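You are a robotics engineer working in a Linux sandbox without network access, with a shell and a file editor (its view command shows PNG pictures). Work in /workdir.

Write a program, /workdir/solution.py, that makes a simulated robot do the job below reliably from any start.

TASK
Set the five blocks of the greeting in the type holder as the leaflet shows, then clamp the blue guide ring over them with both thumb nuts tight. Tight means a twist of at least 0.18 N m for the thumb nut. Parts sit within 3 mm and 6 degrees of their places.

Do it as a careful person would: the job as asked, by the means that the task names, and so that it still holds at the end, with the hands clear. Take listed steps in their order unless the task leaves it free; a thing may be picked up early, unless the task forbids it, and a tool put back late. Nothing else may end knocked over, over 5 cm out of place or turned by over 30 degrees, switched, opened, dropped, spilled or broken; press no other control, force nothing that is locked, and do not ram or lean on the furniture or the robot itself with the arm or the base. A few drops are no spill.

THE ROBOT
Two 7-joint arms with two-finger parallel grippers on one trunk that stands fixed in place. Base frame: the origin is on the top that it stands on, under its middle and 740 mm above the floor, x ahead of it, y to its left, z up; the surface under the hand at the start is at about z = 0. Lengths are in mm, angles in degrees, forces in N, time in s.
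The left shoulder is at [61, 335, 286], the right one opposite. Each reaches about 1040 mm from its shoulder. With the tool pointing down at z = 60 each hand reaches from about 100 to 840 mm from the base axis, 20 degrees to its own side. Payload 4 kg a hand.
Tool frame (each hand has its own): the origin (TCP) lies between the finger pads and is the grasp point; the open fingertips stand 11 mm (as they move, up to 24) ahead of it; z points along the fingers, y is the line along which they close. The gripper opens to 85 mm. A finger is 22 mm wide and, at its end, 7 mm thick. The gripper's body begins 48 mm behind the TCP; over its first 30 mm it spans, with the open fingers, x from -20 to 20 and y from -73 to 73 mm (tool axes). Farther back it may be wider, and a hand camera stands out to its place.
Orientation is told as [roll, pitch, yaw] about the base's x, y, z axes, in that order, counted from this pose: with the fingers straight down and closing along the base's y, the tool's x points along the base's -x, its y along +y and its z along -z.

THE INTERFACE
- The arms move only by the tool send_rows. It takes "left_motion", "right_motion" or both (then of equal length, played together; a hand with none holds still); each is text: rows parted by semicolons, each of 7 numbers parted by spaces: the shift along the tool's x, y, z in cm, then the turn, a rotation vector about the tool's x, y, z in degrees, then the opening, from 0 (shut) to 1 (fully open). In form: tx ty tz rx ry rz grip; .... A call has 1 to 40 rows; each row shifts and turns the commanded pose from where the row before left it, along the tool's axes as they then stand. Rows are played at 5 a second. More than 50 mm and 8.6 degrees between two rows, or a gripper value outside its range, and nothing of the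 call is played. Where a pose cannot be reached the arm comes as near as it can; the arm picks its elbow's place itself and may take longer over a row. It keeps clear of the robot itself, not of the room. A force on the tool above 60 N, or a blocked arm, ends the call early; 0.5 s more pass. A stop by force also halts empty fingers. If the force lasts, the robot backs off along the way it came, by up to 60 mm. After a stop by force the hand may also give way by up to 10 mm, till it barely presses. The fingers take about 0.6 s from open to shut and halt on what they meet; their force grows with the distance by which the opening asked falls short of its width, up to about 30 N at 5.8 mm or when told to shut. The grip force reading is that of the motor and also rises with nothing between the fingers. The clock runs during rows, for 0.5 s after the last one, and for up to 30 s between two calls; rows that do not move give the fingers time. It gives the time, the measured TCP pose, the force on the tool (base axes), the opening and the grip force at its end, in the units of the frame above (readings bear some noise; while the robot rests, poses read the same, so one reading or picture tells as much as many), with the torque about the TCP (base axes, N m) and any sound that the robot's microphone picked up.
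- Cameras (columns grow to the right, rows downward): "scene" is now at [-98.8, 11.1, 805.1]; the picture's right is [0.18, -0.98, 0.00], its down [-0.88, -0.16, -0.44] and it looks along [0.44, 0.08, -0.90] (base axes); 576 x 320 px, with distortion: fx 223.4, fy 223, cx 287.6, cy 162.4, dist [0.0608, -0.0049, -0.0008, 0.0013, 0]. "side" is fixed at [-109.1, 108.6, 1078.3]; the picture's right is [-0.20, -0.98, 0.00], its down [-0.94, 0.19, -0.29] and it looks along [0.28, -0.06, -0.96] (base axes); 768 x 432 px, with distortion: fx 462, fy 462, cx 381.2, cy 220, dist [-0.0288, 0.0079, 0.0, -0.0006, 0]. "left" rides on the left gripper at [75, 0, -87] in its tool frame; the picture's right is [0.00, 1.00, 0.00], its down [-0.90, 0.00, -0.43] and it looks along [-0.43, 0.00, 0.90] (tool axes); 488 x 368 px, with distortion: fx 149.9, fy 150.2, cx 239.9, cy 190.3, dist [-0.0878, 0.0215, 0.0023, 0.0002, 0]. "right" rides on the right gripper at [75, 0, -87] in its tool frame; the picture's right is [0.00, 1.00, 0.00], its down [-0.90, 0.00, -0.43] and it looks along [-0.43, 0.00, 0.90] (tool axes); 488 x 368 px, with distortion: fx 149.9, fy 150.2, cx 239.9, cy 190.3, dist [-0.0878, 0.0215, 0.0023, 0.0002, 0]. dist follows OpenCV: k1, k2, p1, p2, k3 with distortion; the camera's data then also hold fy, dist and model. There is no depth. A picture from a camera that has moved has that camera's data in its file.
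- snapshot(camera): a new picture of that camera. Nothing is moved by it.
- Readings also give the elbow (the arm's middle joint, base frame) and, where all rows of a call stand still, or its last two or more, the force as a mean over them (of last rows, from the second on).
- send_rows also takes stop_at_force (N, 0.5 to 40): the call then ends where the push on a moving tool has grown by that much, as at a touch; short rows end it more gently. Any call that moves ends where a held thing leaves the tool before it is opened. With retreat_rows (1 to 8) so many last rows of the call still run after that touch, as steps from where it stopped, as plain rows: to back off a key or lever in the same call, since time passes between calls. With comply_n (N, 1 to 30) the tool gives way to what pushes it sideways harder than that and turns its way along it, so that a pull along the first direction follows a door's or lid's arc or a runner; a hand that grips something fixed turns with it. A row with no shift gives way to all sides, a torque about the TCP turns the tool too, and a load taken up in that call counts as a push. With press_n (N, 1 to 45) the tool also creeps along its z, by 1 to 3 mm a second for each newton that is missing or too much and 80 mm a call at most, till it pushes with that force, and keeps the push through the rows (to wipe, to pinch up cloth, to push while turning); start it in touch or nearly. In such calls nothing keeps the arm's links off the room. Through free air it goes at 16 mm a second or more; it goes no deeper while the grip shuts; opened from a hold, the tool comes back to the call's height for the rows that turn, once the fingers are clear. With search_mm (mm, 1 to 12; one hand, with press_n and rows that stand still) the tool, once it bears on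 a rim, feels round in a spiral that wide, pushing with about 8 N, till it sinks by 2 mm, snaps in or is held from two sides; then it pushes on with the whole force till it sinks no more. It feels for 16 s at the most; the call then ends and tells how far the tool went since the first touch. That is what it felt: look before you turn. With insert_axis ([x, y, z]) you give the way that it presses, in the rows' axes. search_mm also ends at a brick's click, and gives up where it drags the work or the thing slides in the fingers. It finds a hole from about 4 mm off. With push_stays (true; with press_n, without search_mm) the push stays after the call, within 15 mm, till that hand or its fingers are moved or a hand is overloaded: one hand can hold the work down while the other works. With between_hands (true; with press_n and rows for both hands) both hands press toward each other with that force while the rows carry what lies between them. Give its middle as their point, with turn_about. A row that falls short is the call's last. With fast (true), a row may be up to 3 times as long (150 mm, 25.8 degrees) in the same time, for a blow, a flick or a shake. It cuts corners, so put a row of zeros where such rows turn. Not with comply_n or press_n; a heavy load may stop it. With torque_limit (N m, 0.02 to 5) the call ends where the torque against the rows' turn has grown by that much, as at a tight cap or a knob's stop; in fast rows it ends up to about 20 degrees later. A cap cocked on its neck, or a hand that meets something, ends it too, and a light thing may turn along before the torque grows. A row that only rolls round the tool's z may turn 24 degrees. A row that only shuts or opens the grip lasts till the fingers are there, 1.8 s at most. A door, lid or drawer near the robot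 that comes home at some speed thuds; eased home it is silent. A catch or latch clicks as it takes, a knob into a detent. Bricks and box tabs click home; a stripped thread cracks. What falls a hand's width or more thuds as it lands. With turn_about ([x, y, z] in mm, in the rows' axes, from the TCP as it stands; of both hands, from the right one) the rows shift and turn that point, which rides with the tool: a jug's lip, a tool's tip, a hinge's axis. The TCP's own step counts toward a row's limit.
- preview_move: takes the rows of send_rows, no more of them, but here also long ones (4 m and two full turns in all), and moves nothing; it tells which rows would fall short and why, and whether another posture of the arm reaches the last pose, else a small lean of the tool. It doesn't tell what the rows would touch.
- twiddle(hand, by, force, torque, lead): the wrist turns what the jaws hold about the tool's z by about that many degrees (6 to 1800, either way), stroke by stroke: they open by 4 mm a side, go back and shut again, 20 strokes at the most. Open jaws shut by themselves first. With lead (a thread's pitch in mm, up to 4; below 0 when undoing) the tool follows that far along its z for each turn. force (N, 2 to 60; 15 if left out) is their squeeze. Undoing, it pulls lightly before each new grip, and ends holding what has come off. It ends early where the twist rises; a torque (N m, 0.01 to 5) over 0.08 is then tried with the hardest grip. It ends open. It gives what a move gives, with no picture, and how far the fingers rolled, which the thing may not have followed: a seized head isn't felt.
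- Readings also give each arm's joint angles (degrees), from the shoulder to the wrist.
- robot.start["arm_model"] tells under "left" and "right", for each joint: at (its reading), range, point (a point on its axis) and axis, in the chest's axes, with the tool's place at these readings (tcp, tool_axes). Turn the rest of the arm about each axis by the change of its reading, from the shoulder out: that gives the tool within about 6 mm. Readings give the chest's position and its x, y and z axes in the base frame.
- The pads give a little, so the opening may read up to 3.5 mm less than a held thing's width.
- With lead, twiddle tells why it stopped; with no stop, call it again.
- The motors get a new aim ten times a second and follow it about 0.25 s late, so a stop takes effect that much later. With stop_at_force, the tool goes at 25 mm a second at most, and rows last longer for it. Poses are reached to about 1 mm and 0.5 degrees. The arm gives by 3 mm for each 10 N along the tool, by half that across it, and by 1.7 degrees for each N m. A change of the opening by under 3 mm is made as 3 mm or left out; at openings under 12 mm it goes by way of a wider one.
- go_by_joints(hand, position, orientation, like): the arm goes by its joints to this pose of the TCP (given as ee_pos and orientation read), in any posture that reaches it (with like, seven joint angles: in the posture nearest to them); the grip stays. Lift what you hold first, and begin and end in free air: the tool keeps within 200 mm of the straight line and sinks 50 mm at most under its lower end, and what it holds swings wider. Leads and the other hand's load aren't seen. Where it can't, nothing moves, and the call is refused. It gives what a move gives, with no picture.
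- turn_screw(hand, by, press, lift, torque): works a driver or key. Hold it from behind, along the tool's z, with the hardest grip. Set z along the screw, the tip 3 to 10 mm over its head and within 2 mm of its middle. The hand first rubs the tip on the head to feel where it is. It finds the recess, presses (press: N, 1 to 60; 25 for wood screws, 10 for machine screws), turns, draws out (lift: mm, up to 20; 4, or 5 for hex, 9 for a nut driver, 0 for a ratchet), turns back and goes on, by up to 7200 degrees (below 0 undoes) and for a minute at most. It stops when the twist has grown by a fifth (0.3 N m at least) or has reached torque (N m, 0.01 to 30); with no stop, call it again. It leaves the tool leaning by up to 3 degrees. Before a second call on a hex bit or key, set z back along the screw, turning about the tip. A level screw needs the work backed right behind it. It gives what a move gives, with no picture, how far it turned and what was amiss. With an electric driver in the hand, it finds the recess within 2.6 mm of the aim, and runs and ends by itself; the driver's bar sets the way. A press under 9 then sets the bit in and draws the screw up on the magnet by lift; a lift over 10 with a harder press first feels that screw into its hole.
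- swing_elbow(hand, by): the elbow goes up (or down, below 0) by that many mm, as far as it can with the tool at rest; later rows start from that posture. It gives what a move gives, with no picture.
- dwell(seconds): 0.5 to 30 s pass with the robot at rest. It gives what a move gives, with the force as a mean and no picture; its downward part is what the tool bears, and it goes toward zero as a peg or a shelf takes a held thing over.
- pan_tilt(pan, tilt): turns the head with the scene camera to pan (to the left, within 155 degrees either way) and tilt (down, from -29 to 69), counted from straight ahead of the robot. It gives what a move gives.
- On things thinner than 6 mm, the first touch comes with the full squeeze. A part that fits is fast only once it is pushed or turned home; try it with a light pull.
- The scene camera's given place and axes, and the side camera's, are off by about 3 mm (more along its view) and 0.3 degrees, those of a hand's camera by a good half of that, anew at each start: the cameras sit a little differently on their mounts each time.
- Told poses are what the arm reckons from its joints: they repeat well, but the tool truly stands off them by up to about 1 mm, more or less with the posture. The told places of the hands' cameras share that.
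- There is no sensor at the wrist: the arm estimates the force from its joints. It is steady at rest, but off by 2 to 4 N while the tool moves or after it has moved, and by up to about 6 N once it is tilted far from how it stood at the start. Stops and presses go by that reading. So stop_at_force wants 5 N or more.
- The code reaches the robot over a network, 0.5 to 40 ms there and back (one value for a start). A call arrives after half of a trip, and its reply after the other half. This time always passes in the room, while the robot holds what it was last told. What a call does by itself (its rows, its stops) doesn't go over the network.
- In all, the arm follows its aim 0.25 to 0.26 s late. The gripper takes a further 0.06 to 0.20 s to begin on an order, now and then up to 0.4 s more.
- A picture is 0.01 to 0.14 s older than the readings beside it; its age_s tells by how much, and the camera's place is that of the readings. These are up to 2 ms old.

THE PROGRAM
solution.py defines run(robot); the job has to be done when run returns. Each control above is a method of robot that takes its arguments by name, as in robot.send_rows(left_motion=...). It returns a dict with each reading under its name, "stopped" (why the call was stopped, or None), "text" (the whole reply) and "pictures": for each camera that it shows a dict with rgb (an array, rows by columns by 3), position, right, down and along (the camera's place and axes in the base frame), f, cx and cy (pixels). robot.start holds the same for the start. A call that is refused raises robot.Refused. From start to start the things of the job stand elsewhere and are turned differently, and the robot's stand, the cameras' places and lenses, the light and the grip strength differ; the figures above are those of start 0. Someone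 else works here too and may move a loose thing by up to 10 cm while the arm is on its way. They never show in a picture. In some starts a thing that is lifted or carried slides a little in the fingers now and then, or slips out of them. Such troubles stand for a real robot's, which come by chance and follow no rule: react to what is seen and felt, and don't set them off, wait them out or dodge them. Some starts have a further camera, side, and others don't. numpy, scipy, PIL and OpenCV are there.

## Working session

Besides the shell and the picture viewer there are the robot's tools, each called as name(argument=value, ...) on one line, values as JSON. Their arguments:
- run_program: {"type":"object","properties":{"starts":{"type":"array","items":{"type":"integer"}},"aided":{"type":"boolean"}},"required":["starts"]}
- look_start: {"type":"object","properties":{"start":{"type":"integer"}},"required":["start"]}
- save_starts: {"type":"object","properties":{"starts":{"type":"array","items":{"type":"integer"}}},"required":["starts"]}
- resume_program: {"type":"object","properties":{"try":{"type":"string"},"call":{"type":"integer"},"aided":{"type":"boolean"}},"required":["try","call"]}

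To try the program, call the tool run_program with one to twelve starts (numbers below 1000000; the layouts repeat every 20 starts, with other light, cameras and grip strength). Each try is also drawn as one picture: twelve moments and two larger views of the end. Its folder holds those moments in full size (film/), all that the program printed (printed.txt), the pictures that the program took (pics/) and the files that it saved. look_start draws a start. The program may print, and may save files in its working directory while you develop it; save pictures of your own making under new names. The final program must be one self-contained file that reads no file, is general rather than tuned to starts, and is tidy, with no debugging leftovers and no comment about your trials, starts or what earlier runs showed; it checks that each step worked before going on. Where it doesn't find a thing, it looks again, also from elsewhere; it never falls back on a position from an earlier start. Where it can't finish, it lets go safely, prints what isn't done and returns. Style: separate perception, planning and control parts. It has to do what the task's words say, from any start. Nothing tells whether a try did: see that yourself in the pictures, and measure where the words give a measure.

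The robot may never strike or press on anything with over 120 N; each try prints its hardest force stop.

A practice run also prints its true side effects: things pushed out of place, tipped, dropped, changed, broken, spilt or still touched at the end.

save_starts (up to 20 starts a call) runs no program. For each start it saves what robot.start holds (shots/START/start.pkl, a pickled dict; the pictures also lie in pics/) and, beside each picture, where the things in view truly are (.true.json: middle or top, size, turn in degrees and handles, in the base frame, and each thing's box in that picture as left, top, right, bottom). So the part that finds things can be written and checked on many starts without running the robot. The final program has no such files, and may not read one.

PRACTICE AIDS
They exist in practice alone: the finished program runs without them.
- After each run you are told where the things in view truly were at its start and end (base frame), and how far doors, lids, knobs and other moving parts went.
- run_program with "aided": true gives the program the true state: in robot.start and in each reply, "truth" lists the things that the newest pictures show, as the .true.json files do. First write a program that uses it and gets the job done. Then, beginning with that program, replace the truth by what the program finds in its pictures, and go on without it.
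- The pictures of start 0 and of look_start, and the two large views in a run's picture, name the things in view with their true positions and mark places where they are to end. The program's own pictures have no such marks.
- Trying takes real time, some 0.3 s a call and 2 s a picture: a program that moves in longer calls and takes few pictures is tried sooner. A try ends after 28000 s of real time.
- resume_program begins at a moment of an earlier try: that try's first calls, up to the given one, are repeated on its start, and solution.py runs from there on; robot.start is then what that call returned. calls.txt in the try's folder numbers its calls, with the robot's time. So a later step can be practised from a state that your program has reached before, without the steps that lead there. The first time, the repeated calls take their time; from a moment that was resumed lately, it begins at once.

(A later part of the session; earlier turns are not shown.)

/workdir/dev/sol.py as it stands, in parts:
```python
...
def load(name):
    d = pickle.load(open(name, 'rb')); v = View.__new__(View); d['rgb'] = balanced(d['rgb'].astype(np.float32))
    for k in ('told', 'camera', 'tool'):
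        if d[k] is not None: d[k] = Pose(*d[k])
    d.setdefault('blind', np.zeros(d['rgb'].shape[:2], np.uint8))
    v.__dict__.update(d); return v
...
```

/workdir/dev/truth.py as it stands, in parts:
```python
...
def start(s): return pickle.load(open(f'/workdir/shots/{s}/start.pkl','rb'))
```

```bash
cd /workdir; grep -v "preview\|no way\|bias\|track\|identify\|sureness" runs/034_start38/printed.txt | head -90 | cut -c1-220; ls runs/034_start38 | head -30; ls shots | head -40
```

```text
== checkpoint 0 ('a',) real 0
   [34] hint holder [ 216. -170.    0.] 0 1.72 False
   [127] elbow [ 152. -205.  677.] [ 115.  -175.   673.9] [-115.7  -22.5 -159.2  142.4  -25.4   18.1  -87.3]
   [128] view [ 202. -138.   65.]
   [128] holder fit [ 220.82 -171.91   -0.53] yaw -0.37 tilt 0.01 0.98 198 34
   [161] view [ 208. -139.   65.]
   [161] holder fit [ 220.82 -171.78   -0.57] yaw -0.40 tilt 0.01 0.98 196 34
   [194] view [ 228. -165.   65.]
   [194] holder fit [ 216.86 -172.58   -0.45] yaw -0.38 tilt 0.02 0.95 115 24
   [227] view [ 249. -185.   65.]
   [227] holder fit [ 219.8  -176.34   -0.39] yaw -0.46 tilt 0.05 0.99 201 33
   [227] mount [ 1.33  1.97 -0.64 -0.07 -0.01 -0.11] [ 219.35 -173.75   -0.02] yaw -0.29 tilt 0.07 0.98 512
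   [227] hint ring [ 392. -292.   18.] 0 0.0 False
   [260] elbow [ 258. -328.  657.] [ 258.9 -274.1  652.9] [-169.1  -29.  -160.9  125.5  -19.6   28.4  120.1]
   [261] view [ 396. -326.   65.]
   [261] ring fit [ 394.81 -306.33   18.27] yaw -92.05 tilt 0.46 1.0 199 25 32 32.0
   [261] hint unknown [232.  34.  12.] 0 2.0 False
   [294] view [263.  20.  65.]
   [294] hint unknown [383.  88.  12.] 0 2.0 False
   [327] view [411.  66.  65.]
   [327] hint unknown [405. 281.  12.] 0 2.0 False
   [360] view [435. 265.  64.]
   [360] leaflet [512. -24.   0.] yaw -94.00 tilt 0.00
   [360] thing holder [ 219.35 -173.75   -0.02] yaw 179.71 tilt 0.07 True 0.0
   [360] thing nut [308.03 -74.6    7.48] yaw -0.00 tilt 0.00 True 0.0
   [360] thing nut [ 307.59 -258.77    7.5 ] yaw 0.00 tilt 0.00 True 0.0
   [360] thing ring [ 394.81 -306.33   18.  ] yaw -92.05 tilt 0.00 True 0.0
   [360] thing rest [ 394.81 -306.33    0.  ] yaw -92.05 tilt 0.00 False 0.0
   [360] thing day [121.38 -35.68  11.5 ] yaw -80.63 tilt 0.01 True 0.54
   [360] thing lovely [231.35  30.53  11.51] yaw -132.71 tilt 0.00 True 0.77
   [360] thing have [352.7  171.98  11.5 ] yaw 43.47 tilt 0.00 True 1.49
   [360] thing heart [381.1   84.82  11.5 ] yaw -155.53 tilt 0.00 True 1.11
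   [360] thing a [403.37 275.79  11.5 ] yaw 133.16 tilt 0.00 True 0.71
== checkpoint 360 ['a'] real 542
Trying again: the holder could not be measured
== checkpoint 990 ['a'] real 1566
Trying again: the holder could not be measured
== checkpoint 1620 ['a'] real 2514
Trying again: the holder could not be measured
== checkpoint 2250 ['a'] real 3466
Trying again: the holder could not be measured
== checkpoint 2880 ['a'] real 4404
Trying again: the holder could not be measured
== checkpoint 3510 ['a'] real 5295
Trying again: the holder could not be measured
== checkpoint 4140 ['a'] real 6200
Trying again: the holder could not be measured
== checkpoint 4770 ['a'] real 7083
Trying again: the holder could not be measured
== checkpoint 5400 ['a'] real 7863
Trying again: the holder could not be measured
== checkpoint 6030 ['a'] real 8631
Trying again: the holder could not be measured
== checkpoint 6660 ['a'] real 9342
Trying again: the holder could not be measured
== checkpoint 7290 ['a'] real 10040
Trying again: the holder could not be measured
== checkpoint 7920 ['a'] real 10643
Trying again: the holder could not be measured
== checkpoint 8550 ['a'] real 11503
Trying again: the holder could not be measured
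== checkpoint 9180 ['a'] real 12397
Trying again: the holder could not be measured
== checkpoint 9810 ['a'] real 13304
Trying again: the holder could not be measured
== checkpoint 10440 ['a'] real 14101
Trying again: the holder could not be measured
== checkpoint 11070 ['a'] real 14787
Trying again: the holder could not be measured
== checkpoint 11700 ['a'] real 15521
Trying again: the holder could not be measured
== checkpoint 12330 ['a'] real 16332
Trying again: the holder could not be measured
== checkpoint 12960 ['a'] real 17009
Trying again: the holder could not be measured
== checkpoint 13590 ['a'] real 17707
Trying again: the holder could not be measured
== checkpoint 14220 ['a'] real 18407
Trying again: the holder could not be measured
Not done: a, have, heart, day, lovely, ring, nut, nut (too many setbacks).
calls.txt
cp000.pkl
cp10440.pkl
cp11070.pkl
cp11700.pkl
cp12330.pkl
cp12960.pkl
cp13590.pkl
cp14220.pkl
cp1620.pkl
cp2250.pkl
cp2880.pkl
cp3510.pkl
cp360.pkl
cp4140.pkl
cp4770.pkl
cp5400.pkl
cp6030.pkl
cp6660.pkl
cp7290.pkl
cp7920.pkl
cp8550.pkl
cp9180.pkl
cp9810.pkl
cp990.pkl
film
film.png
pics
printed.txt
solution.py
0
1
10
11
12
13
14
15
16
17
18
19
2
3
4
5
6
7
8
9
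```

save_starts(starts=[38])

```text
shots/38: start.pkl, pics/000_scene.true.json, pics/000_right.true.json, pics/000_left.true.json, pics/000_side.true.json
```

```bash
cd /workdir; python3 - <<'E'
import pickle
for s in (38,18):
    d=pickle.load(open(f'shots/{s}/start.pkl','rb'))
    for k,v in d.items():
        if k not in('pictures','text','arm_model'): print(s,k,v)
d=pickle.load(open('shots/38/start.pkl','rb'))
for j in d['arm_model']['right']['joints'] if 'joints' in d['arm_model']['right'] else [d['arm_model']['right']]: print(j)
for s in range(20):
    d=pickle.load(open(f'shots/{s}/start.pkl','rb'))
    print(s,d['left_ee_pos'],d['left_joint angles'],d['right_ee_pos'],d['right_joint angles'])
E
sed -n 1,140p runs/034_start38/printed.txt | cut -c1-150 | awk 'NR>28 && NR<60'
```

```text
38 stopped None
38 t 0.0
38 left_ee_pos [459.1, 35.0, 260.1]
38 left_orientation [-0.2, 0.0, 0.0]
38 left_wrist_force [0.0, 0.0, 0.0]
38 left_torque [0.0, 0.0, 0.0]
38 left_grip_width 85.1
38 left_gripper_force 0.0
38 left_joint angles [23.8, 29.1, -20.4, 78.5, 10.0, 74.0, 135.4]
38 left_elbow [248.1, 253.1, 653.8]
38 right_ee_pos [425.7, -336.9, 267.7]
38 right_orientation [0.1, 0.0, 0.0]
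38 right_wrist_force [0.0, 0.0, 0.0]
38 right_torque [0.0, 0.0, 0.0]
38 right_grip_width 85.1
38 right_gripper_force 0.1
38 right_joint angles [-128.3, -46.5, -76.6, 101.0, -45.0, 92.0, -124.5]
38 right_elbow [243.8, -80.9, 571.1]
38 chest position [0.1, 0.0, 285.7]
38 chest axes [[1.0, -0.0004, 0.0], [0.0004, 1.0, 0.0], [0.0, 0.0, 1.0]]
38 head pan, tilt [-9.5, 63.5]
18 stopped None
18 t 0.0
18 left_ee_pos [367.5, 79.1, 344.2]
18 left_orientation [0.0, 0.0, 0.0]
18 left_wrist_force [0.0, 0.0, 0.0]
18 left_torque [0.0, 0.0, 0.0]
18 left_grip_width 85.1
18 left_gripper_force 0.0
18 left_joint angles [24.9, 12.7, -18.1, 85.9, 4.0, 82.0, 136.9]
18 left_elbow [145.1, 297.1, 697.1]
18 right_ee_pos [357.4, -289.4, 337.3]
18 right_orientation [-0.1, 0.0, 0.2]
18 right_wrist_force [0.0, 0.0, 0.0]
18 right_torque [0.0, 0.0, 0.0]
18 right_grip_width 85.1
18 right_gripper_force 0.1
18 right_joint angles [112.9, -32.4, 67.8, 103.6, 29.8, 89.9, 131.5]
18 right_elbow [153.8, -528.9, 643.9]
18 chest position [0.0, 0.0, 285.8]
18 chest axes [[1.0, 0.0, 0.0], [0.0, 1.0, 0.0], [0.0, 0.0, 1.0]]
18 head pan, tilt [3.1, 63.7]
{'at': [-128.32, -46.48, -76.55, 101.03, -44.97, 92.04, -124.48], 'range': [[-175.0, 175.0], [-126.0, 126.0], [-175.0, 175.0], [2.0, 145.0], [-175.0, 175.0], [-117.0, 117.0], [-175.0, 175.0]], 'point': [[60.0, -330.0, -128.3], [55.8, -326.7, 0.0], [145.4, -203.0, 144.9], [243.8, -80.9, 285.3], [365.5, -250.3, 287.8], [425.5, -337.4, 291.4], [425.7, -337.0, 124.0]], 'axis': [[0.0, 0.0, 1.0], [0.7845, -0.6201, 0.0], [-0.4496, -0.5689, -0.6886], [0.5978, 0.3812, -0.7052], [-0.5655, 0.8241, -0.0338], [0.8245, 0.5658, 0.0016], [-0.0003, -0.0023, 1.0]], 'slides': [False, False, False, False, False, False, False], 'tcp': [425.7, -336.6, -18.1], 'tool_axes': [[-1.0, 0.0003, -0.0003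], [0.0003, 1.0, 0.0023], [0.0003, 0.0023, -1.0]]}
0 [525.9, 464.9, 289.4] [14.3, 30.6, 51.8, 78.7, -23.8, 81.9, -143.1] [374.5, -34.2, 283.2] [38.4, 18.4, -6.4, 88.9, 2.1, 72.8, 135.0]
1 [355.8, 517.1, 339.5] [-7.8, 5.2, 27.7, 95.5, -2.6, 79.8, -144.2] [375.1, 29.7, 314.7] [51.8, 23.3, 5.3, 75.5, -2.3, 81.2, 133.3]
2 [539.7, 65.5, 326.4] [15.5, 36.5, -29.3, 55.6, 16.9, 91.4, 140.6] [503.0, -291.1, 292.6] [-33.6, 32.8, -65.0, 83.9, 29.7, 82.0, 148.1]
3 [497.0, 553.1, 285.4] [-4.1, 28.5, 38.1, 77.8, -17.4, 79.5, -138.1] [373.3, 45.5, 349.6] [50.1, 24.5, 0.2, 67.1, -0.1, 88.3, 130.1]
4 [436.4, 530.2, 264.7] [-1.2, 20.3, 37.6, 93.3, -13.0, 70.9, -138.8] [370.0, 69.2, 288.7] [52.3, 27.8, 0.4, 73.2, -0.2, 79.0, 128.2]
5 [438.9, 611.4, 252.7] [-24.9, 24.9, 18.0, 85.6, -7.9, 70.7, -136.0] [373.5, 46.9, 327.9] [49.4, 24.9, -1.2, 70.5, 0.6, 84.6, 129.4]
6 [445.7, 112.1, 322.2] [8.0, 21.4, -31.6, 80.5, 11.1, 81.2, 140.6] [465.6, -281.4, 332.8] [-40.0, 32.5, -79.5, 84.5, 31.9, 89.0, 141.7]
7 [400.3, 554.8, 348.4] [-12.1, 13.6, 28.1, 84.4, -6.2, 83.6, -139.7] [372.0, 53.0, 305.8] [50.8, 25.8, 0.2, 73.2, -0.1, 81.0, 129.5]
8 [403.9, 493.6, 335.1] [2.8, 10.3, 34.7, 91.4, -5.9, 80.1, -147.5] [369.9, 72.0, 346.4] [53.0, 27.2, 1.5, 63.6, -0.7, 89.1, 128.2]
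9 [354.2, 514.1, 350.0] [-8.0, 4.6, 26.8, 94.2, -2.1, 81.7, -145.0] [374.2, 38.7, 292.6] [49.8, 24.9, 0.6, 77.1, -0.2, 78.0, 130.7]
10 [423.5, 630.6, 327.6] [-24.7, 22.8, 23.5, 75.3, -8.9, 83.6, -132.4] [375.0, 29.1, 324.9] [52.3, 23.1, 6.0, 73.9, -2.5, 83.1, 133.5]
11 [420.2, 465.6, 335.2] [22.3, 13.4, 55.0, 91.2, -11.1, 81.2, -146.3] [375.3, 22.4, 306.2] [48.1, 22.9, 0.2, 77.6, -0.1, 79.4, 132.1]
12 [445.3, 509.4, 304.1] [1.1, 18.1, 36.4, 88.3, -11.0, 77.1, -143.8] [371.5, 61.8, 284.6] [51.5, 27.2, 0.3, 74.8, -0.2, 77.8, 128.8]
13 [374.0, 267.9, 338.5] [-53.4, 33.0, -102.9, 97.7, 32.1, 90.4, 128.4] [457.5, -50.7, 257.3] [22.6, 27.8, -19.6, 81.0, 9.5, 72.7, 137.1]
14 [374.3, -41.1, 250.7] [42.3, 27.3, -11.5, 82.0, 5.5, 71.2, 125.7] [435.9, -451.2, 294.6] [29.1, 19.6, 64.3, 95.6, -18.1, 76.2, -141.6]
15 [417.3, 467.8, 263.2] [19.8, 16.7, 53.2, 101.6, -14.2, 68.8, -142.6] [376.4, 8.4, 281.0] [46.5, 22.4, -0.4, 83.2, 0.2, 74.4, 133.1]
16 [401.1, 600.6, 350.0] [-18.6, 17.5, 28.5, 79.2, -8.3, 85.3, -133.4] [376.9, 5.2, 256.9] [45.6, 23.2, -1.3, 86.7, 0.6, 70.1, 133.0]
17 [457.6, 516.1, 284.0] [1.0, 21.1, 37.5, 88.5, -13.1, 74.8, -141.9] [370.1, 69.3, 322.9] [52.1, 27.1, 0.1, 68.0, 0.0, 84.8, 128.0]
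18 [367.5, 79.1, 344.2] [24.9, 12.7, -18.1, 85.9, 4.0, 82.0, 136.9] [357.4, -289.4, 337.3] [112.9, -32.4, 67.8, 103.6, 29.8, 89.9, 131.5]
19 [467.4, 567.8, 254.9] [-12.3, 25.7, 27.6, 85.5, -12.2, 71.8, -138.6] [370.7, 60.0, 247.8] [51.4, 28.4, 0.2, 79.9, -0.2, 71.7, 129.0]
   [26] preview right hand would fall short: row 14, 15, 16, 17, 18, 19, 20 (row 14: joint 1 at its end (1 is at the shoulder); short by 17.0 mm and 1
   [27] preview right hand would fall short: row 18, 19, 20, 21, 22, 23, 24 (row 18: joint 1 at its end (1 is at the shoulder); short by 30.0 mm and 1
   [27] no way to [ 100.24 -712.89  470.  ] yaw 156.00 tilt 180.00
   [28] preview right hand would fall short: row 11, 12, 13, 14, 15, 16, 17, 18 (row 11: joint 1 at its end (1 is at the shoulder); short by 38.0 mm a
   [29] preview right hand would fall short: row 14, 15, 16, 17, 18, 19, 20, 21, 22 (row 14: joint 1 at its end (1 is at the shoulder); short by 16.0 
   [30] preview right hand would fall short: row 14, 15, 16, 17, 18, 19, 20, 21, 22 (row 14: joint 1 at its end (1 is at the shoulder); short by 7.0 m
   [31] preview right hand would fall short: row 14, 15, 16, 17, 18, 19, 20, 21, 22 (row 14: joint 1 at its end (1 is at the shoulder); short by 5.0 m
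   [32] preview right hand would fall short: row 18, 19, 20, 21, 22, 23, 24, 25, 26 (row 18: joint 1 at its end (1 is at the shoulder); short by 19.0 
   [32] no way to [  46.56 -714.77  470.  ] yaw 148.00 tilt 180.00
   [34] hint holder [ 216. -170.    0.] 0 1.72 False
   [35] preview right hand would fall short: row 11, 12, 13 (row 11: joint 1 at its end (1 is at the shoulder); short by 25.0 mm and 1.0 degrees; anot
   [36] preview right hand would fall short: row 15, 16, 17 (row 15: joint 1 at its end (1 is at the shoulder); short by 30.0 mm and 1.0 degrees; anot
   [37] preview right hand would fall short: row 14, 15, 16 (row 14: joint 1 at its end (1 is at the shoulder); short by 20.0 mm and 0.0 degrees; anot
   [38] preview right hand would fall short: row 14, 15, 16 (row 14: joint 1 at its end (1 is at the shoulder); short by 24.0 mm and 0.0 degrees; anot
   [39] preview right hand would fall short: row 18, 19, 20 (row 18: joint 1 at its end (1 is at the shoulder); short by 29.0 mm and 1.0 degrees; anot
   [39] no way to [ 297.03 -633.38  470.  ] yaw -172.00 tilt 180.00
   [40] preview right hand would fall short: row 11, 12, 13, 14 (row 11: joint 1 at its end (1 is at the shoulder); short by 34.0 mm and 0.0 degrees; 
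   [41] preview right hand would fall short: row 14, 15, 16, 17, 18 (row 14: joint 1 at its end (1 is at the shoulder); short by 5.0 mm and 0.0 degree
   [42] preview right hand would fall short: row 14, 15, 16, 17 (row 14: joint 1 at its end (1 is at the shoulder); short by 25.0 mm and 0.0 degrees; 
   [43] preview right hand would fall short: row 14, 15, 16, 17 (row 14: joint 1 at its end (1 is at the shoulder); short by 28.0 mm and 0.0 degrees; 
   [44] preview right hand would fall short: row 18, 19, 20, 21 (row 18: joint 1 at its end (1 is at the shoulder); short by 36.0 mm and 0.0 degrees; 
   [44] no way to [ 252.5  -663.42  470.  ] yaw -180.00 tilt 180.00
   [45] preview right hand would fall short: row 10, 11, 12, 13, 14 (row 10: joint 1 at its end (1 is at the shoulder); short by 4.0 mm and 0.0 degree
   [46] preview right hand would fall short: row 14, 15, 16, 17, 18, 19 (row 14: joint 1 at its end (1 is at the shoulder); short by 10.0 mm and 0.0 d
   [47] preview right hand would fall short: row 14, 15, 16, 17, 18, 19 (row 14: joint 1 at its end (1 is at the shoulder); short by 5.0 mm and 0.0 de
   [48] preview right hand would fall short: row 14, 15, 16, 17, 18, 19 (row 14: joint 1 at its end (1 is at the shoulder); short by 6.0 mm and 0.0 de
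   [49] preview right hand would fall short: row 18, 19, 20, 21, 22, 23 (row 18: joint 1 at its end (1 is at the shoulder); short by 13.0 mm and 1.0 d
   [49] no way to [ 204.22 -686.97  470.  ] yaw 172.00 tilt 180.00
   [50] preview right hand would fall short: row 10, 11, 12, 13, 14, 15 (row 10: joint 1 at its end (1 is at the shoulder); short by 9.0 mm and 0.0 de
   [51] preview right hand would fall short: row 14, 15, 16, 17, 18, 19 (row 14: joint 1 at its end (1 is at the shoulder); short by 20.0 mm and 1.0 d
   [52] preview right hand would fall short: row 14, 15, 16, 17, 18, 19, 20 (row 14: joint 1 at its end (1 is at the shoulder); short by 13.0 mm and 0
```

```bash
cd /workdir; grep -v "bias\|track\|identify\|sureness" runs/034_start32/printed.txt | cut -c1-200 | awk '/checkpoint/ {n++} n>=6' | head -150
```

```text
== checkpoint 96 ['heart'] real 294
   [96] move heart left True False 0 from [442.35 172.48  11.48] yaw 141.70 tilt 0.03 to [387.3  219.54  17.51] yaw 40.72 tilt 0.01 tool [442.36 172.49  42.67] yaw -38.30 tilt 179.97 14.0
   [100] view [443. 173.  77.]
   [104] grip heart 14.0 [ 1.   0.6  0.2  0.3 -0.3  0. ]
   [105] likeness 0.98
   [105] in hand heart [-0.3  0.3  0.   0.   0.   0. ]
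   [109] view [414. 242.  96.]
   [109] holder fit [389.84 239.84   0.95] yaw 40.39 tilt 0.00 0.85 131 34
   [109] likeness 0.97
   [109] in hand heart [ 0.1  0.2  0.  -0.  -0.  -0. ]
   [111] settle [-0.52 -0.45  0.86 -0.34  0.24 -0.41]
   [112] view [388. 221.  75.]
   [112] likeness 0.98
   [112] in hand heart [-0.3  0.  -0.  -0.  -0.   0. ]
   [114] height [2.9 1.5 5.2]
   [115] pushed [-0.1  0.3  5.2] [-0.7, 3.4, 1.0]
== checkpoint 117 ['day'] real 361
   [121] view [412. 268.  64.]
   [121] holder fit [389.6  239.84  -0.07] yaw 40.57 tilt 0.05 0.92 185 31
   [124] view [384. 233.  65.]
   [124] holder fit [389.47 240.34   0.3 ] yaw 40.58 tilt 0.04 0.92 137 33
   [124] sits a [(0.99, [-0.7, -0.1]), (0.98, [-0.3, 0.5])]
   [124] sits have [(0.98, [-0.2, -0.2]), (0.96, [0.2, 0.3])]
   [124] sits heart [(0.97, [-0.3, -0.8]), (0.98, [0.0, -0.4])]
== checkpoint 124 ['day'] real 372
   [124] move day left True False 0 from [551.74 342.96  11.5 ] yaw 61.59 tilt 0.00 to [407.32 237.2   17.79] yaw 40.58 tilt 0.04 tool [551.74 342.97  42.69] yaw 61.59 tilt 180.00 14.0
   [128] view [552. 344.  78.]
   [131] grip day 14.0 [-0.3  1.8 -0.2  0.  -0.1  0.6]
   [132] likeness 0.96
   [132] in hand day [-0.4  0.3 -0.  -0.  -0.   0. ]
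   [135] STOP stopped in row 5 (left hand): the held thing left the tool; the commanded pose is now the measured one
Trying again: stopped in row 5 (left hand): the held thing left the tool; the commanded pose is now the measured one
== checkpoint 135 ['day'] real 398
   [136] hint day [493. 282.   8.] 0 0.0 True
   [140] view [476. 251.  65.]
   [140] holder fit [390.25 240.18   0.41] yaw 40.50 tilt 0.00 0.81 70 19
   [143] elbow [304. 308. 628.] [299.9 250.8 623.2] [-19.5  36.5 -21.  109.   20.2  37.9  92.1]
   [144] view [490. 292.  65.]
   [144] holder fit [390.32 240.05   0.5 ] yaw 40.78 tilt 0.06 0.99 113 26
   [147] view [503. 281.  65.]
   [147] holder fit [379.43 253.59  -0.01] yaw 24.73 tilt 0.00 0.6 18 5
   [150] elbow [303. 298. 628.] [310.1 353.  623.1] [  3.9  36.9  16.3 107.9 -16.   37.2 -96.5]
   [151] view [487. 273.  65.]
   [151] holder fit [389.56 239.97  -0.04] yaw 40.66 tilt 0.02 0.95 141 24
   [151] sits day [(0.23, [-2.1, -0.9])]
   [151] displaced day [(0.23, [-2.1, -0.9])]
   [151] stray day 830 flat 0.881 [512.   298.25   6.92] yaw 15.59 tilt 90.00 free 0.881 [511.82 298.28   7.06] yaw -163.52 tilt 89.39
   [151] stray purity 0.91
   [151] ink [512.   298.25   7.  ] yaw 15.59 tilt 90.00 -0.009
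   [151] ink [512.   298.25   7.  ] yaw -164.41 tilt 90.00 0.005
   [151] found day [512.   298.25   7.  ] yaw -164.41 tilt 90.00 False True
   [151] move day left False True 0 from [512.   298.25   7.  ] yaw -164.41 tilt 90.00 to [520.  300.   11.5] yaw -30.00 tilt 0.00 tool [508.92 309.28  28.14] yaw 105.59 tilt 150.00 31.0
   [157] grip day 31.3 [-0.7  0.6  0.6  0.2  0.1 -0. ]
   [162] view [530. 319.  78.]
   [164] set down day 0.0
== checkpoint 166 ['day'] real 503
   [166] hint day [519. 300.  12.] 0 0.0 True
   [170] view [534. 331.  65.]
   [170] holder fit [390.18 239.64   0.39] yaw 40.68 tilt 0.01 0.96 64 15
   [173] view [411. 268.  65.]
   [173] holder fit [389.84 240.25   0.16] yaw 40.59 tilt 0.04 0.94 190 32
   [176] view [383. 232.  65.]
   [176] holder fit [389.74 240.26   0.25] yaw 40.59 tilt 0.05 0.96 140 34
   [176] sits a [(0.99, [-0.3, 0.4]), (0.98, [-0.3, 0.4])]
   [176] sits have [(0.98, [0.3, 0.3]), (0.97, [0.2, 0.4])]
   [176] sits heart [(0.97, [0.1, -0.6]), (0.97, [-0.2, -0.3])]
== checkpoint 176 ['day'] real 523
   [176] move day left True False 0 from [518.48 299.95  11.51] yaw 150.28 tilt 0.00 to [407.59 237.12  17.74] yaw 40.59 tilt 0.05 tool [518.48 299.95  42.69] yaw -29.72 tilt 180.00 14.0
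   [180] view [518. 299.  77.]
   [180] holder fit [390.04 239.48   0.01] yaw 40.61 tilt 0.00 1.0 24 7
   [183] grip day 14.0 [ 0.1 -0.5 -0.1  0.1 -0.  -0.1]
   [184] likeness 0.95
   [184] in hand day [-0.31  0.3   0.01  0.   -0.    0.  ]
   [188] view [434. 259.  96.]
   [188] holder fit [389.67 239.99   0.1 ] yaw 40.61 tilt 0.02 0.83 144 31
   [188] likeness 0.95
   [188] in hand day [-0.   0.1 -0.  -0.  -0.   0. ]
   [190] settle [ 0.16 -0.16  0.7   0.04 -0.07  0.11]
   [191] view [407. 239.  74.]
   [191] likeness 0.95
   [191] in hand day [-0.1 -0.1 -0.   0.  -0.   0. ]
   [192] height [ 1.5  2.4 19.9]
   [195] settle [ 0.09  0.13  0.1   0.04 -0.07  0.11]
   [196] height [-0.2  2.2 11.5]
   [198] height [0.2 1.3 6.1]
   [199] pushed [-0.  -0.4  7.2] [-2.1, 2.4, 1.3]
== checkpoint 201 ['lovely'] real 588
   [205] view [410. 268.  65.]
   [205] holder fit [389.71 240.29  -0.06] yaw 40.56 tilt 0.03 0.95 191 32
   [208] view [383. 232.  65.]
   [208] holder fit [389.4  240.06   0.16] yaw 40.56 tilt 0.04 0.96 141 34
   [208] sits a [(0.99, [-0.1, 0.3]), (0.98, [-0.4, 0.4])]
   [208] sits have [(0.98, [0.6, 0.3]), (0.97, [0.2, 0.4])]
   [208] sits heart [(0.98, [-0.2, -0.6]), (0.97, [-0.7, -0.6])]
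   [208] sits day [(0.97, [0.5, -0.3]), (0.96, [0.2, -0.3])]
== checkpoint 208 ['lovely'] real 598
   [208] move lovely left False False 0 from [235.98 227.72  11.54] yaw 51.54 tilt 0.08 to [360.  360.   11.5] yaw 60.00 tilt 0.00 tool [239.31 225.08  29.19] yaw -38.45 tilt 167.92 54.0
   [212] view [239. 226.  72.]
   [212] holder fit [389.25 240.28   0.48] yaw 40.60 tilt 0.01 1.0 84 16
   [216] grip lovely 54.3 [-0.5  0.6  0.6  0.1 -0.  -0.1]
   [219] STOP stopped in row 9 (left hand): the held thing left the tool; the commanded pose is now the measured one
Trying again: stopped in row 9 (left hand): the held thing left the tool; the commanded pose is now the measured one
== checkpoint 219 ['lovely'] real 623
   [220] hint lovely [345. 331.   8.] 0 0.0 True
   [224] view [312. 344.  65.]
   [224] holder fit [389.81 239.91  -0.33] yaw 40.72 tilt 0.04 0.98 111 23
   [227] view [362. 261.  65.]
   [227] holder fit [389.57 240.26  -0.14] yaw 40.72 tilt 0.03 0.77 154 28
   [230] view [383. 232.  65.]
   [230] holder fit [389.57 240.04   0.16] yaw 40.59 tilt 0.06 0.95 139 34
   [230] sits a [(0.99, [-0.2, 0.3]), (0.98, [-0.3, 0.4])]
   [230] sits have [(0.97, [0.4, 0.2]), (0.96, [0.2, 0.4])]
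   [230] sits heart [(0.98, [-0.3, -0.6]), (0.97, [-0.7, -0.4])]
   [230] sits day [(0.96, [0.4, -0.3]), (0.96, [0.1, -0.3])]
== checkpoint 230 ['lovely'] real 643
   [230] move lovely left True False 0 from [316.53 293.4   11.52] yaw 65.62 tilt 0.01 to [389.58 240.05  17.66] yaw 40.59 tilt 0.06 tool [316.53 293.4   38.63] yaw -24.38 tilt 179.99 54.0
   [234] view [317. 294.  71.]
   [234] holder fit [389.67 240.23  -0.25] yaw 40.64 tilt 0.02 0.96 193 33
   [237] grip lovely 54.3 [-0.1  0.  -0.1  0.   0.1  0.2]
   [238] likeness 0.95
   [238] in hand lovely [-0.   0.3  0.  -0.   0.   0. ]
   [242] view [366. 268.  92.]
   [242] holder fit [389.57 240.22   0.01] yaw 40.67 tilt 0.02 0.77 141 24
   [242] likeness 0.94
   [242] in hand lovely [ 0.1  0.1 -0.  -0.  -0.  -0. ]
   [244] settle [ 0.29 -0.25 -0.15  0.05  0.43 -0.17]
   [245] view [393. 237.  71.]
   [245] likeness 0.94
   [245] in hand lovely [-0.3 -0.1 -0.   0.  -0.   0. ]
   [247] wedge True 2.6
   [249] upright [ 0.2 -1.7 27.3] [-0.8, 0.5, 0.4]
   [250] height [-0.3 -0.8 21.2]
   [252] height [-0.2  0.  11.8]
   [258] pressed -0.4
== checkpoint 259 ['ring'] real 719
   [263] view [362. 262.  65.]
   [263] holder fit [389.6  239.89  -0.06] yaw 40.66 tilt 0.03 0.78 156 28
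   [266] view [383. 233.  65.]
   [266] holder fit [389.38 240.03   0.17] yaw 40.60 tilt 0.05 0.96 141 34
   [266] sits a [(0.99, [-0.2, 0.1]), (0.98, [-0.4, 0.6])]
   [266] sits have [(0.97, [0.6, 0.1]), (0.97, [0.3, 0.7])]
   [266] sits heart [(0.97, [-0.4, -0.9]), (0.97, [-0.7, -0.6])]
   [266] sits day [(0.95, [0.4, -0.9]), (0.96, [0.3, -0.5])]
   [266] sits lovely [(0.95, [-0.1, -0.2]), (0.96, [-0.3, 0.3])]
== checkpoint 266 ['ring'] real 731
   [266] move ring left True False 0 from [238.2   22.96  18.  ] yaw -123.94 tilt 0.00 to [389.4  240.05  31.17] yaw 40.60 tilt 0.05 tool [270.63   1.13  35.9 ] yaw -123.94 tilt 180.00 11.2
   [270] view [270.   1.  78.]
   [270] ring fit [238.14  22.62  18.58] yaw -123.95 tilt 0.82 0.97 111 29 16 16.0
   [274] grip ring 11.1 [-0.5 -0.   0.1  0.1  0.   0.2]
   [275] ring fit [237.29  22.09  18.73] yaw -123.13 tilt 1.11 0.96 80 24 16 16.0
```

```bash
cd /workdir; grep -v "bias\|track\|identify\|sureness" runs/034_start32/printed.txt | cut -c1-200 | awk '/checkpoint 266/ {n=1} n>=1' | sed -n 7,110p
```

```text
   [275] in hand ring [ 0.89  0.13 -0.84 -0.14  1.15 -0.55]
   [279] view [337. 248.  78.]
   [279] holder fit [389.83 240.15  -0.05] yaw 40.72 tilt 0.01 1.0 121 28
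   [279] ring fit [362.75 218.26  58.43] yaw 44.85 tilt 1.15 0.96 79 25 16 16.0
   [279] in hand ring [ 0.47  0.32  1.61 -0.36 -1.31 -4.3 ]
   [282] view [338. 251.  78.]
   [282] holder fit [389.53 239.99  -0.06] yaw 40.62 tilt 0.01 0.97 117 27
   [282] ring fit [361.36 219.92  59.08] yaw 40.65 tilt 0.00 0.95 78 24 16 16.0
   [282] in hand ring [ 0.03 -0.05  0.09 -0.06  0.1   0.07]
   [284] settle [-0.01 -0.35  0.72  0.04 -0.01  0.03]
   [285] view [366. 272.  71.]
   [285] ring fit [389.79 240.48  51.79] yaw 40.76 tilt 0.00 0.98 80 25 16 16.0
   [285] in hand ring [ 0.04 -0.01 -0.08  0.03 -0.04 -0.08]
   [287] view [366. 272.  64.]
   [287] ring fit [390.03 240.61  45.1 ] yaw 40.76 tilt 0.00 1.0 82 25 16 16.0
   [287] in hand ring [ 0.01  0.02 -0.15  0.19  0.15 -0.13]
   [287] holes [39.2 39. ] [-0.5, -1.1, 0.3]
   [289] view [366. 272.  50.]
   [289] ring fit [390.07 240.78  33.17] yaw 40.92 tilt 3.01 0.94 85 25 16 15.3
   [289] in hand ring [ 0.03 -0.18 -2.71 -2.99 -0.51 -0.28]
   [289] holes [26.3 28. ] [-1.4, 0.8, 3.8]
   [291] ring fit [389.7  240.93  62.34] yaw 40.76 tilt 2.80 1.0 91 24 16 16.0
   [291] in hand ring [-0.03 -0.09 -2.07 -3.   -0.94 -0.13]
   [295] settle [-0.44  0.07 -0.23 -0.09  0.35 -0.13]
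   [296] view [367. 271.  72.]
   [296] ring fit [390.4  240.5   52.91] yaw 40.91 tilt 0.00 0.99 90 24 16 16.0
   [296] in hand ring [ 0.08  0.01  0.06  0.12  0.06 -0.08]
   [298] view [367. 270.  66.]
   [298] ring fit [390.36 239.92  46.46] yaw 40.97 tilt 0.00 1.0 91 24 16 16.0
   [298] in hand ring [ 0.05 -0.   -0.07  0.23  0.19 -0.16]
   [298] holes [41.  39.9] [-0.3, 1.5, -1.9]
   [301] view [367. 270.  50.]
   [301] ring fit [390.48 240.04  31.45] yaw 41.08 tilt 0.00 0.94 85 25 16 16.0
   [301] in hand ring [ 0.1  -0.17 -0.89 -0.15  0.34 -0.35]
   [301] holes [26.  24.9] [1.6, -0.8, 1.3]
== checkpoint 303 ['nut'] real 825
   [307] view [360. 224.  65.]
   [307] holder fit [389.88 240.15  -0.07] yaw 40.61 tilt 0.01 0.83 62 39
   [310] elbow [253. 283. 657.] [240.  228.  651.9] [-31.2  29.1 -23.4 126.6  24.   28.3  86.3]
   [311] view [387. 250.  65.]
   [311] holder fit [390.61 239.47  -0.45] yaw 40.74 tilt 0.02 0.85 58 29
   [311] sits a [(0.98, [-0.4, 1.6]), (0.98, [-0.3, 1.7])]
   [311] sits have [(0.97, [0.4, 1.1]), (0.97, [0.6, 1.2])]
   [311] sits heart [(0.98, [-0.6, 0.2]), (0.97, [-0.7, 0.3])]
   [311] sits day [(0.97, [0.4, 0.2]), (0.96, [0.6, 0.3])]
   [311] sits lovely [(0.96, [-0.2, 0.9]), (0.95, [-0.1, 1.1])]
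   [311] ring fit [390.49 240.05  30.92] yaw 41.01 tilt 0.37 0.93 306 26 52 50.5
== checkpoint 311 ['nut'] real 840
   [311] move nut left False False 0 from [268.91 183.98   7.52] yaw 0.00 tilt 0.00 to [300.  140.    7.5] yaw 0.00 tilt 0.00 tool [273.22 181.49  28.74] yaw -30.00 tilt 168.00 25.8
   [315] view [272. 181.  78.]
   [315] holder fit [389.87 241.81  -0.43] yaw 40.75 tilt 0.02 0.54 27 8
   [318] grip nut 25.9 [-1.3 -0.5 -0.3 -0.  -0.1  0.3]
   [322] view [303. 138.  83.]
   [324] set down nut -0.4
== checkpoint 326 ['nut'] real 884
   [326] hint holder [-18.  -2.   0.] 0 1.33 False
   [326] hint holder [-18.  -2.   0.] 1 1.33 False
   [326] hint nut [299. 139.   8.] 0 0.0 False
   [330] view [271. 160.  65.]
   [336] hint holder [-18.  -2.   0.] 2 1.33 False
   [336] hint unknown [226.  30.  12.] 0 0.36 False
   [339] view [210.  60.  66.]
   [339] hint unknown [226.  30.  12.] 1 0.36 False
   [342] view [195.  13.  65.]
   [342] hint unknown [226.  30.  12.] 2 0.36 False
   [345] elbow [176. 164. 655.] [227.9 199.  649.1] [-39.7  30.7  20.5 123.8 -21.4  28.8 -74.7]
   [346] view [256.  47.  65.]
   [349] view [216.  29.  65.]
   [352] view [231.  21.  65.]
   [355] view [232.  38.  65.]
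   [360] elbow [ 46. 411. 699.] [ 95.  424.8 693.9] [ 65.3  13.2 -49.3  65.1  10.3 106.  109.1]
   [367] hint holder [-18.  -2.   0.] 3 1.33 False
   [367] hint unknown [226.  30.  12.] 3 0.71 False
   [371] view [209.  62.  67.]
   [374] view [232.  39.  66.]
   [377] view [231.  22.  67.]
   [380] elbow [153. 153. 656.] [203.  179.2 651. ] [-48.1  30.   18.8 124.9 -19.5  27.8 -91.5]
   [381] view [216.  30.  65.]
   [386] view [676. 494.  65.]
   [389] view [554. 356.  65.]
   [392] view [436. 216.  64.]
   [395] view [321.  66.  64.]
   [398] view [199. -87.  66.]
   [405] view [43. 57. 76.]
   [412] view [239. 173.  65.]
   [415] view [318. 329.  65.]
   [418] view [421. 470.  64.]
   [421] view [545. 607.  64.]
   [424] view [412. 717.  65.]
   [427] view [283. 579.  65.]
   [432] view [219. 358.  66.]
   [432] holder fit [ 40.67 301.95  -0.09] yaw 56.21 tilt 0.00 0.24 20 10
   [432] no way to [ 40.75 242.63 172.92] yaw -137.89 tilt 150.00
   [438] view [ 34. 244.  76.]
   [441] elbow [-13. 193. 677.] [ 29.9 169.  673. ] [-102.6   23.2   19.4  141.7  -24.7   17.8  -72.6]
   [442] view [-55. 117.  65.]
   [442] no way to [ -6.85 709.15 470.  ] yaw 10.00 tilt 180.00
   [442] no way to [ 46.56 714.77 470.  ] yaw 2.00 tilt 180.00
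   [442] no way to [100.24 712.89 470.  ] yaw -6.00 tilt 180.00
   [442] no way to [153.14 703.56 470.  ] yaw -14.00 tilt 180.00
   [442] no way to [204.22 686.97 470.  ] yaw -22.00 tilt 180.00
   [442] no way to [252.5  663.42 470.  ] yaw -30.00 tilt 180.00
Not done: nut, nut (not found: holder).
```

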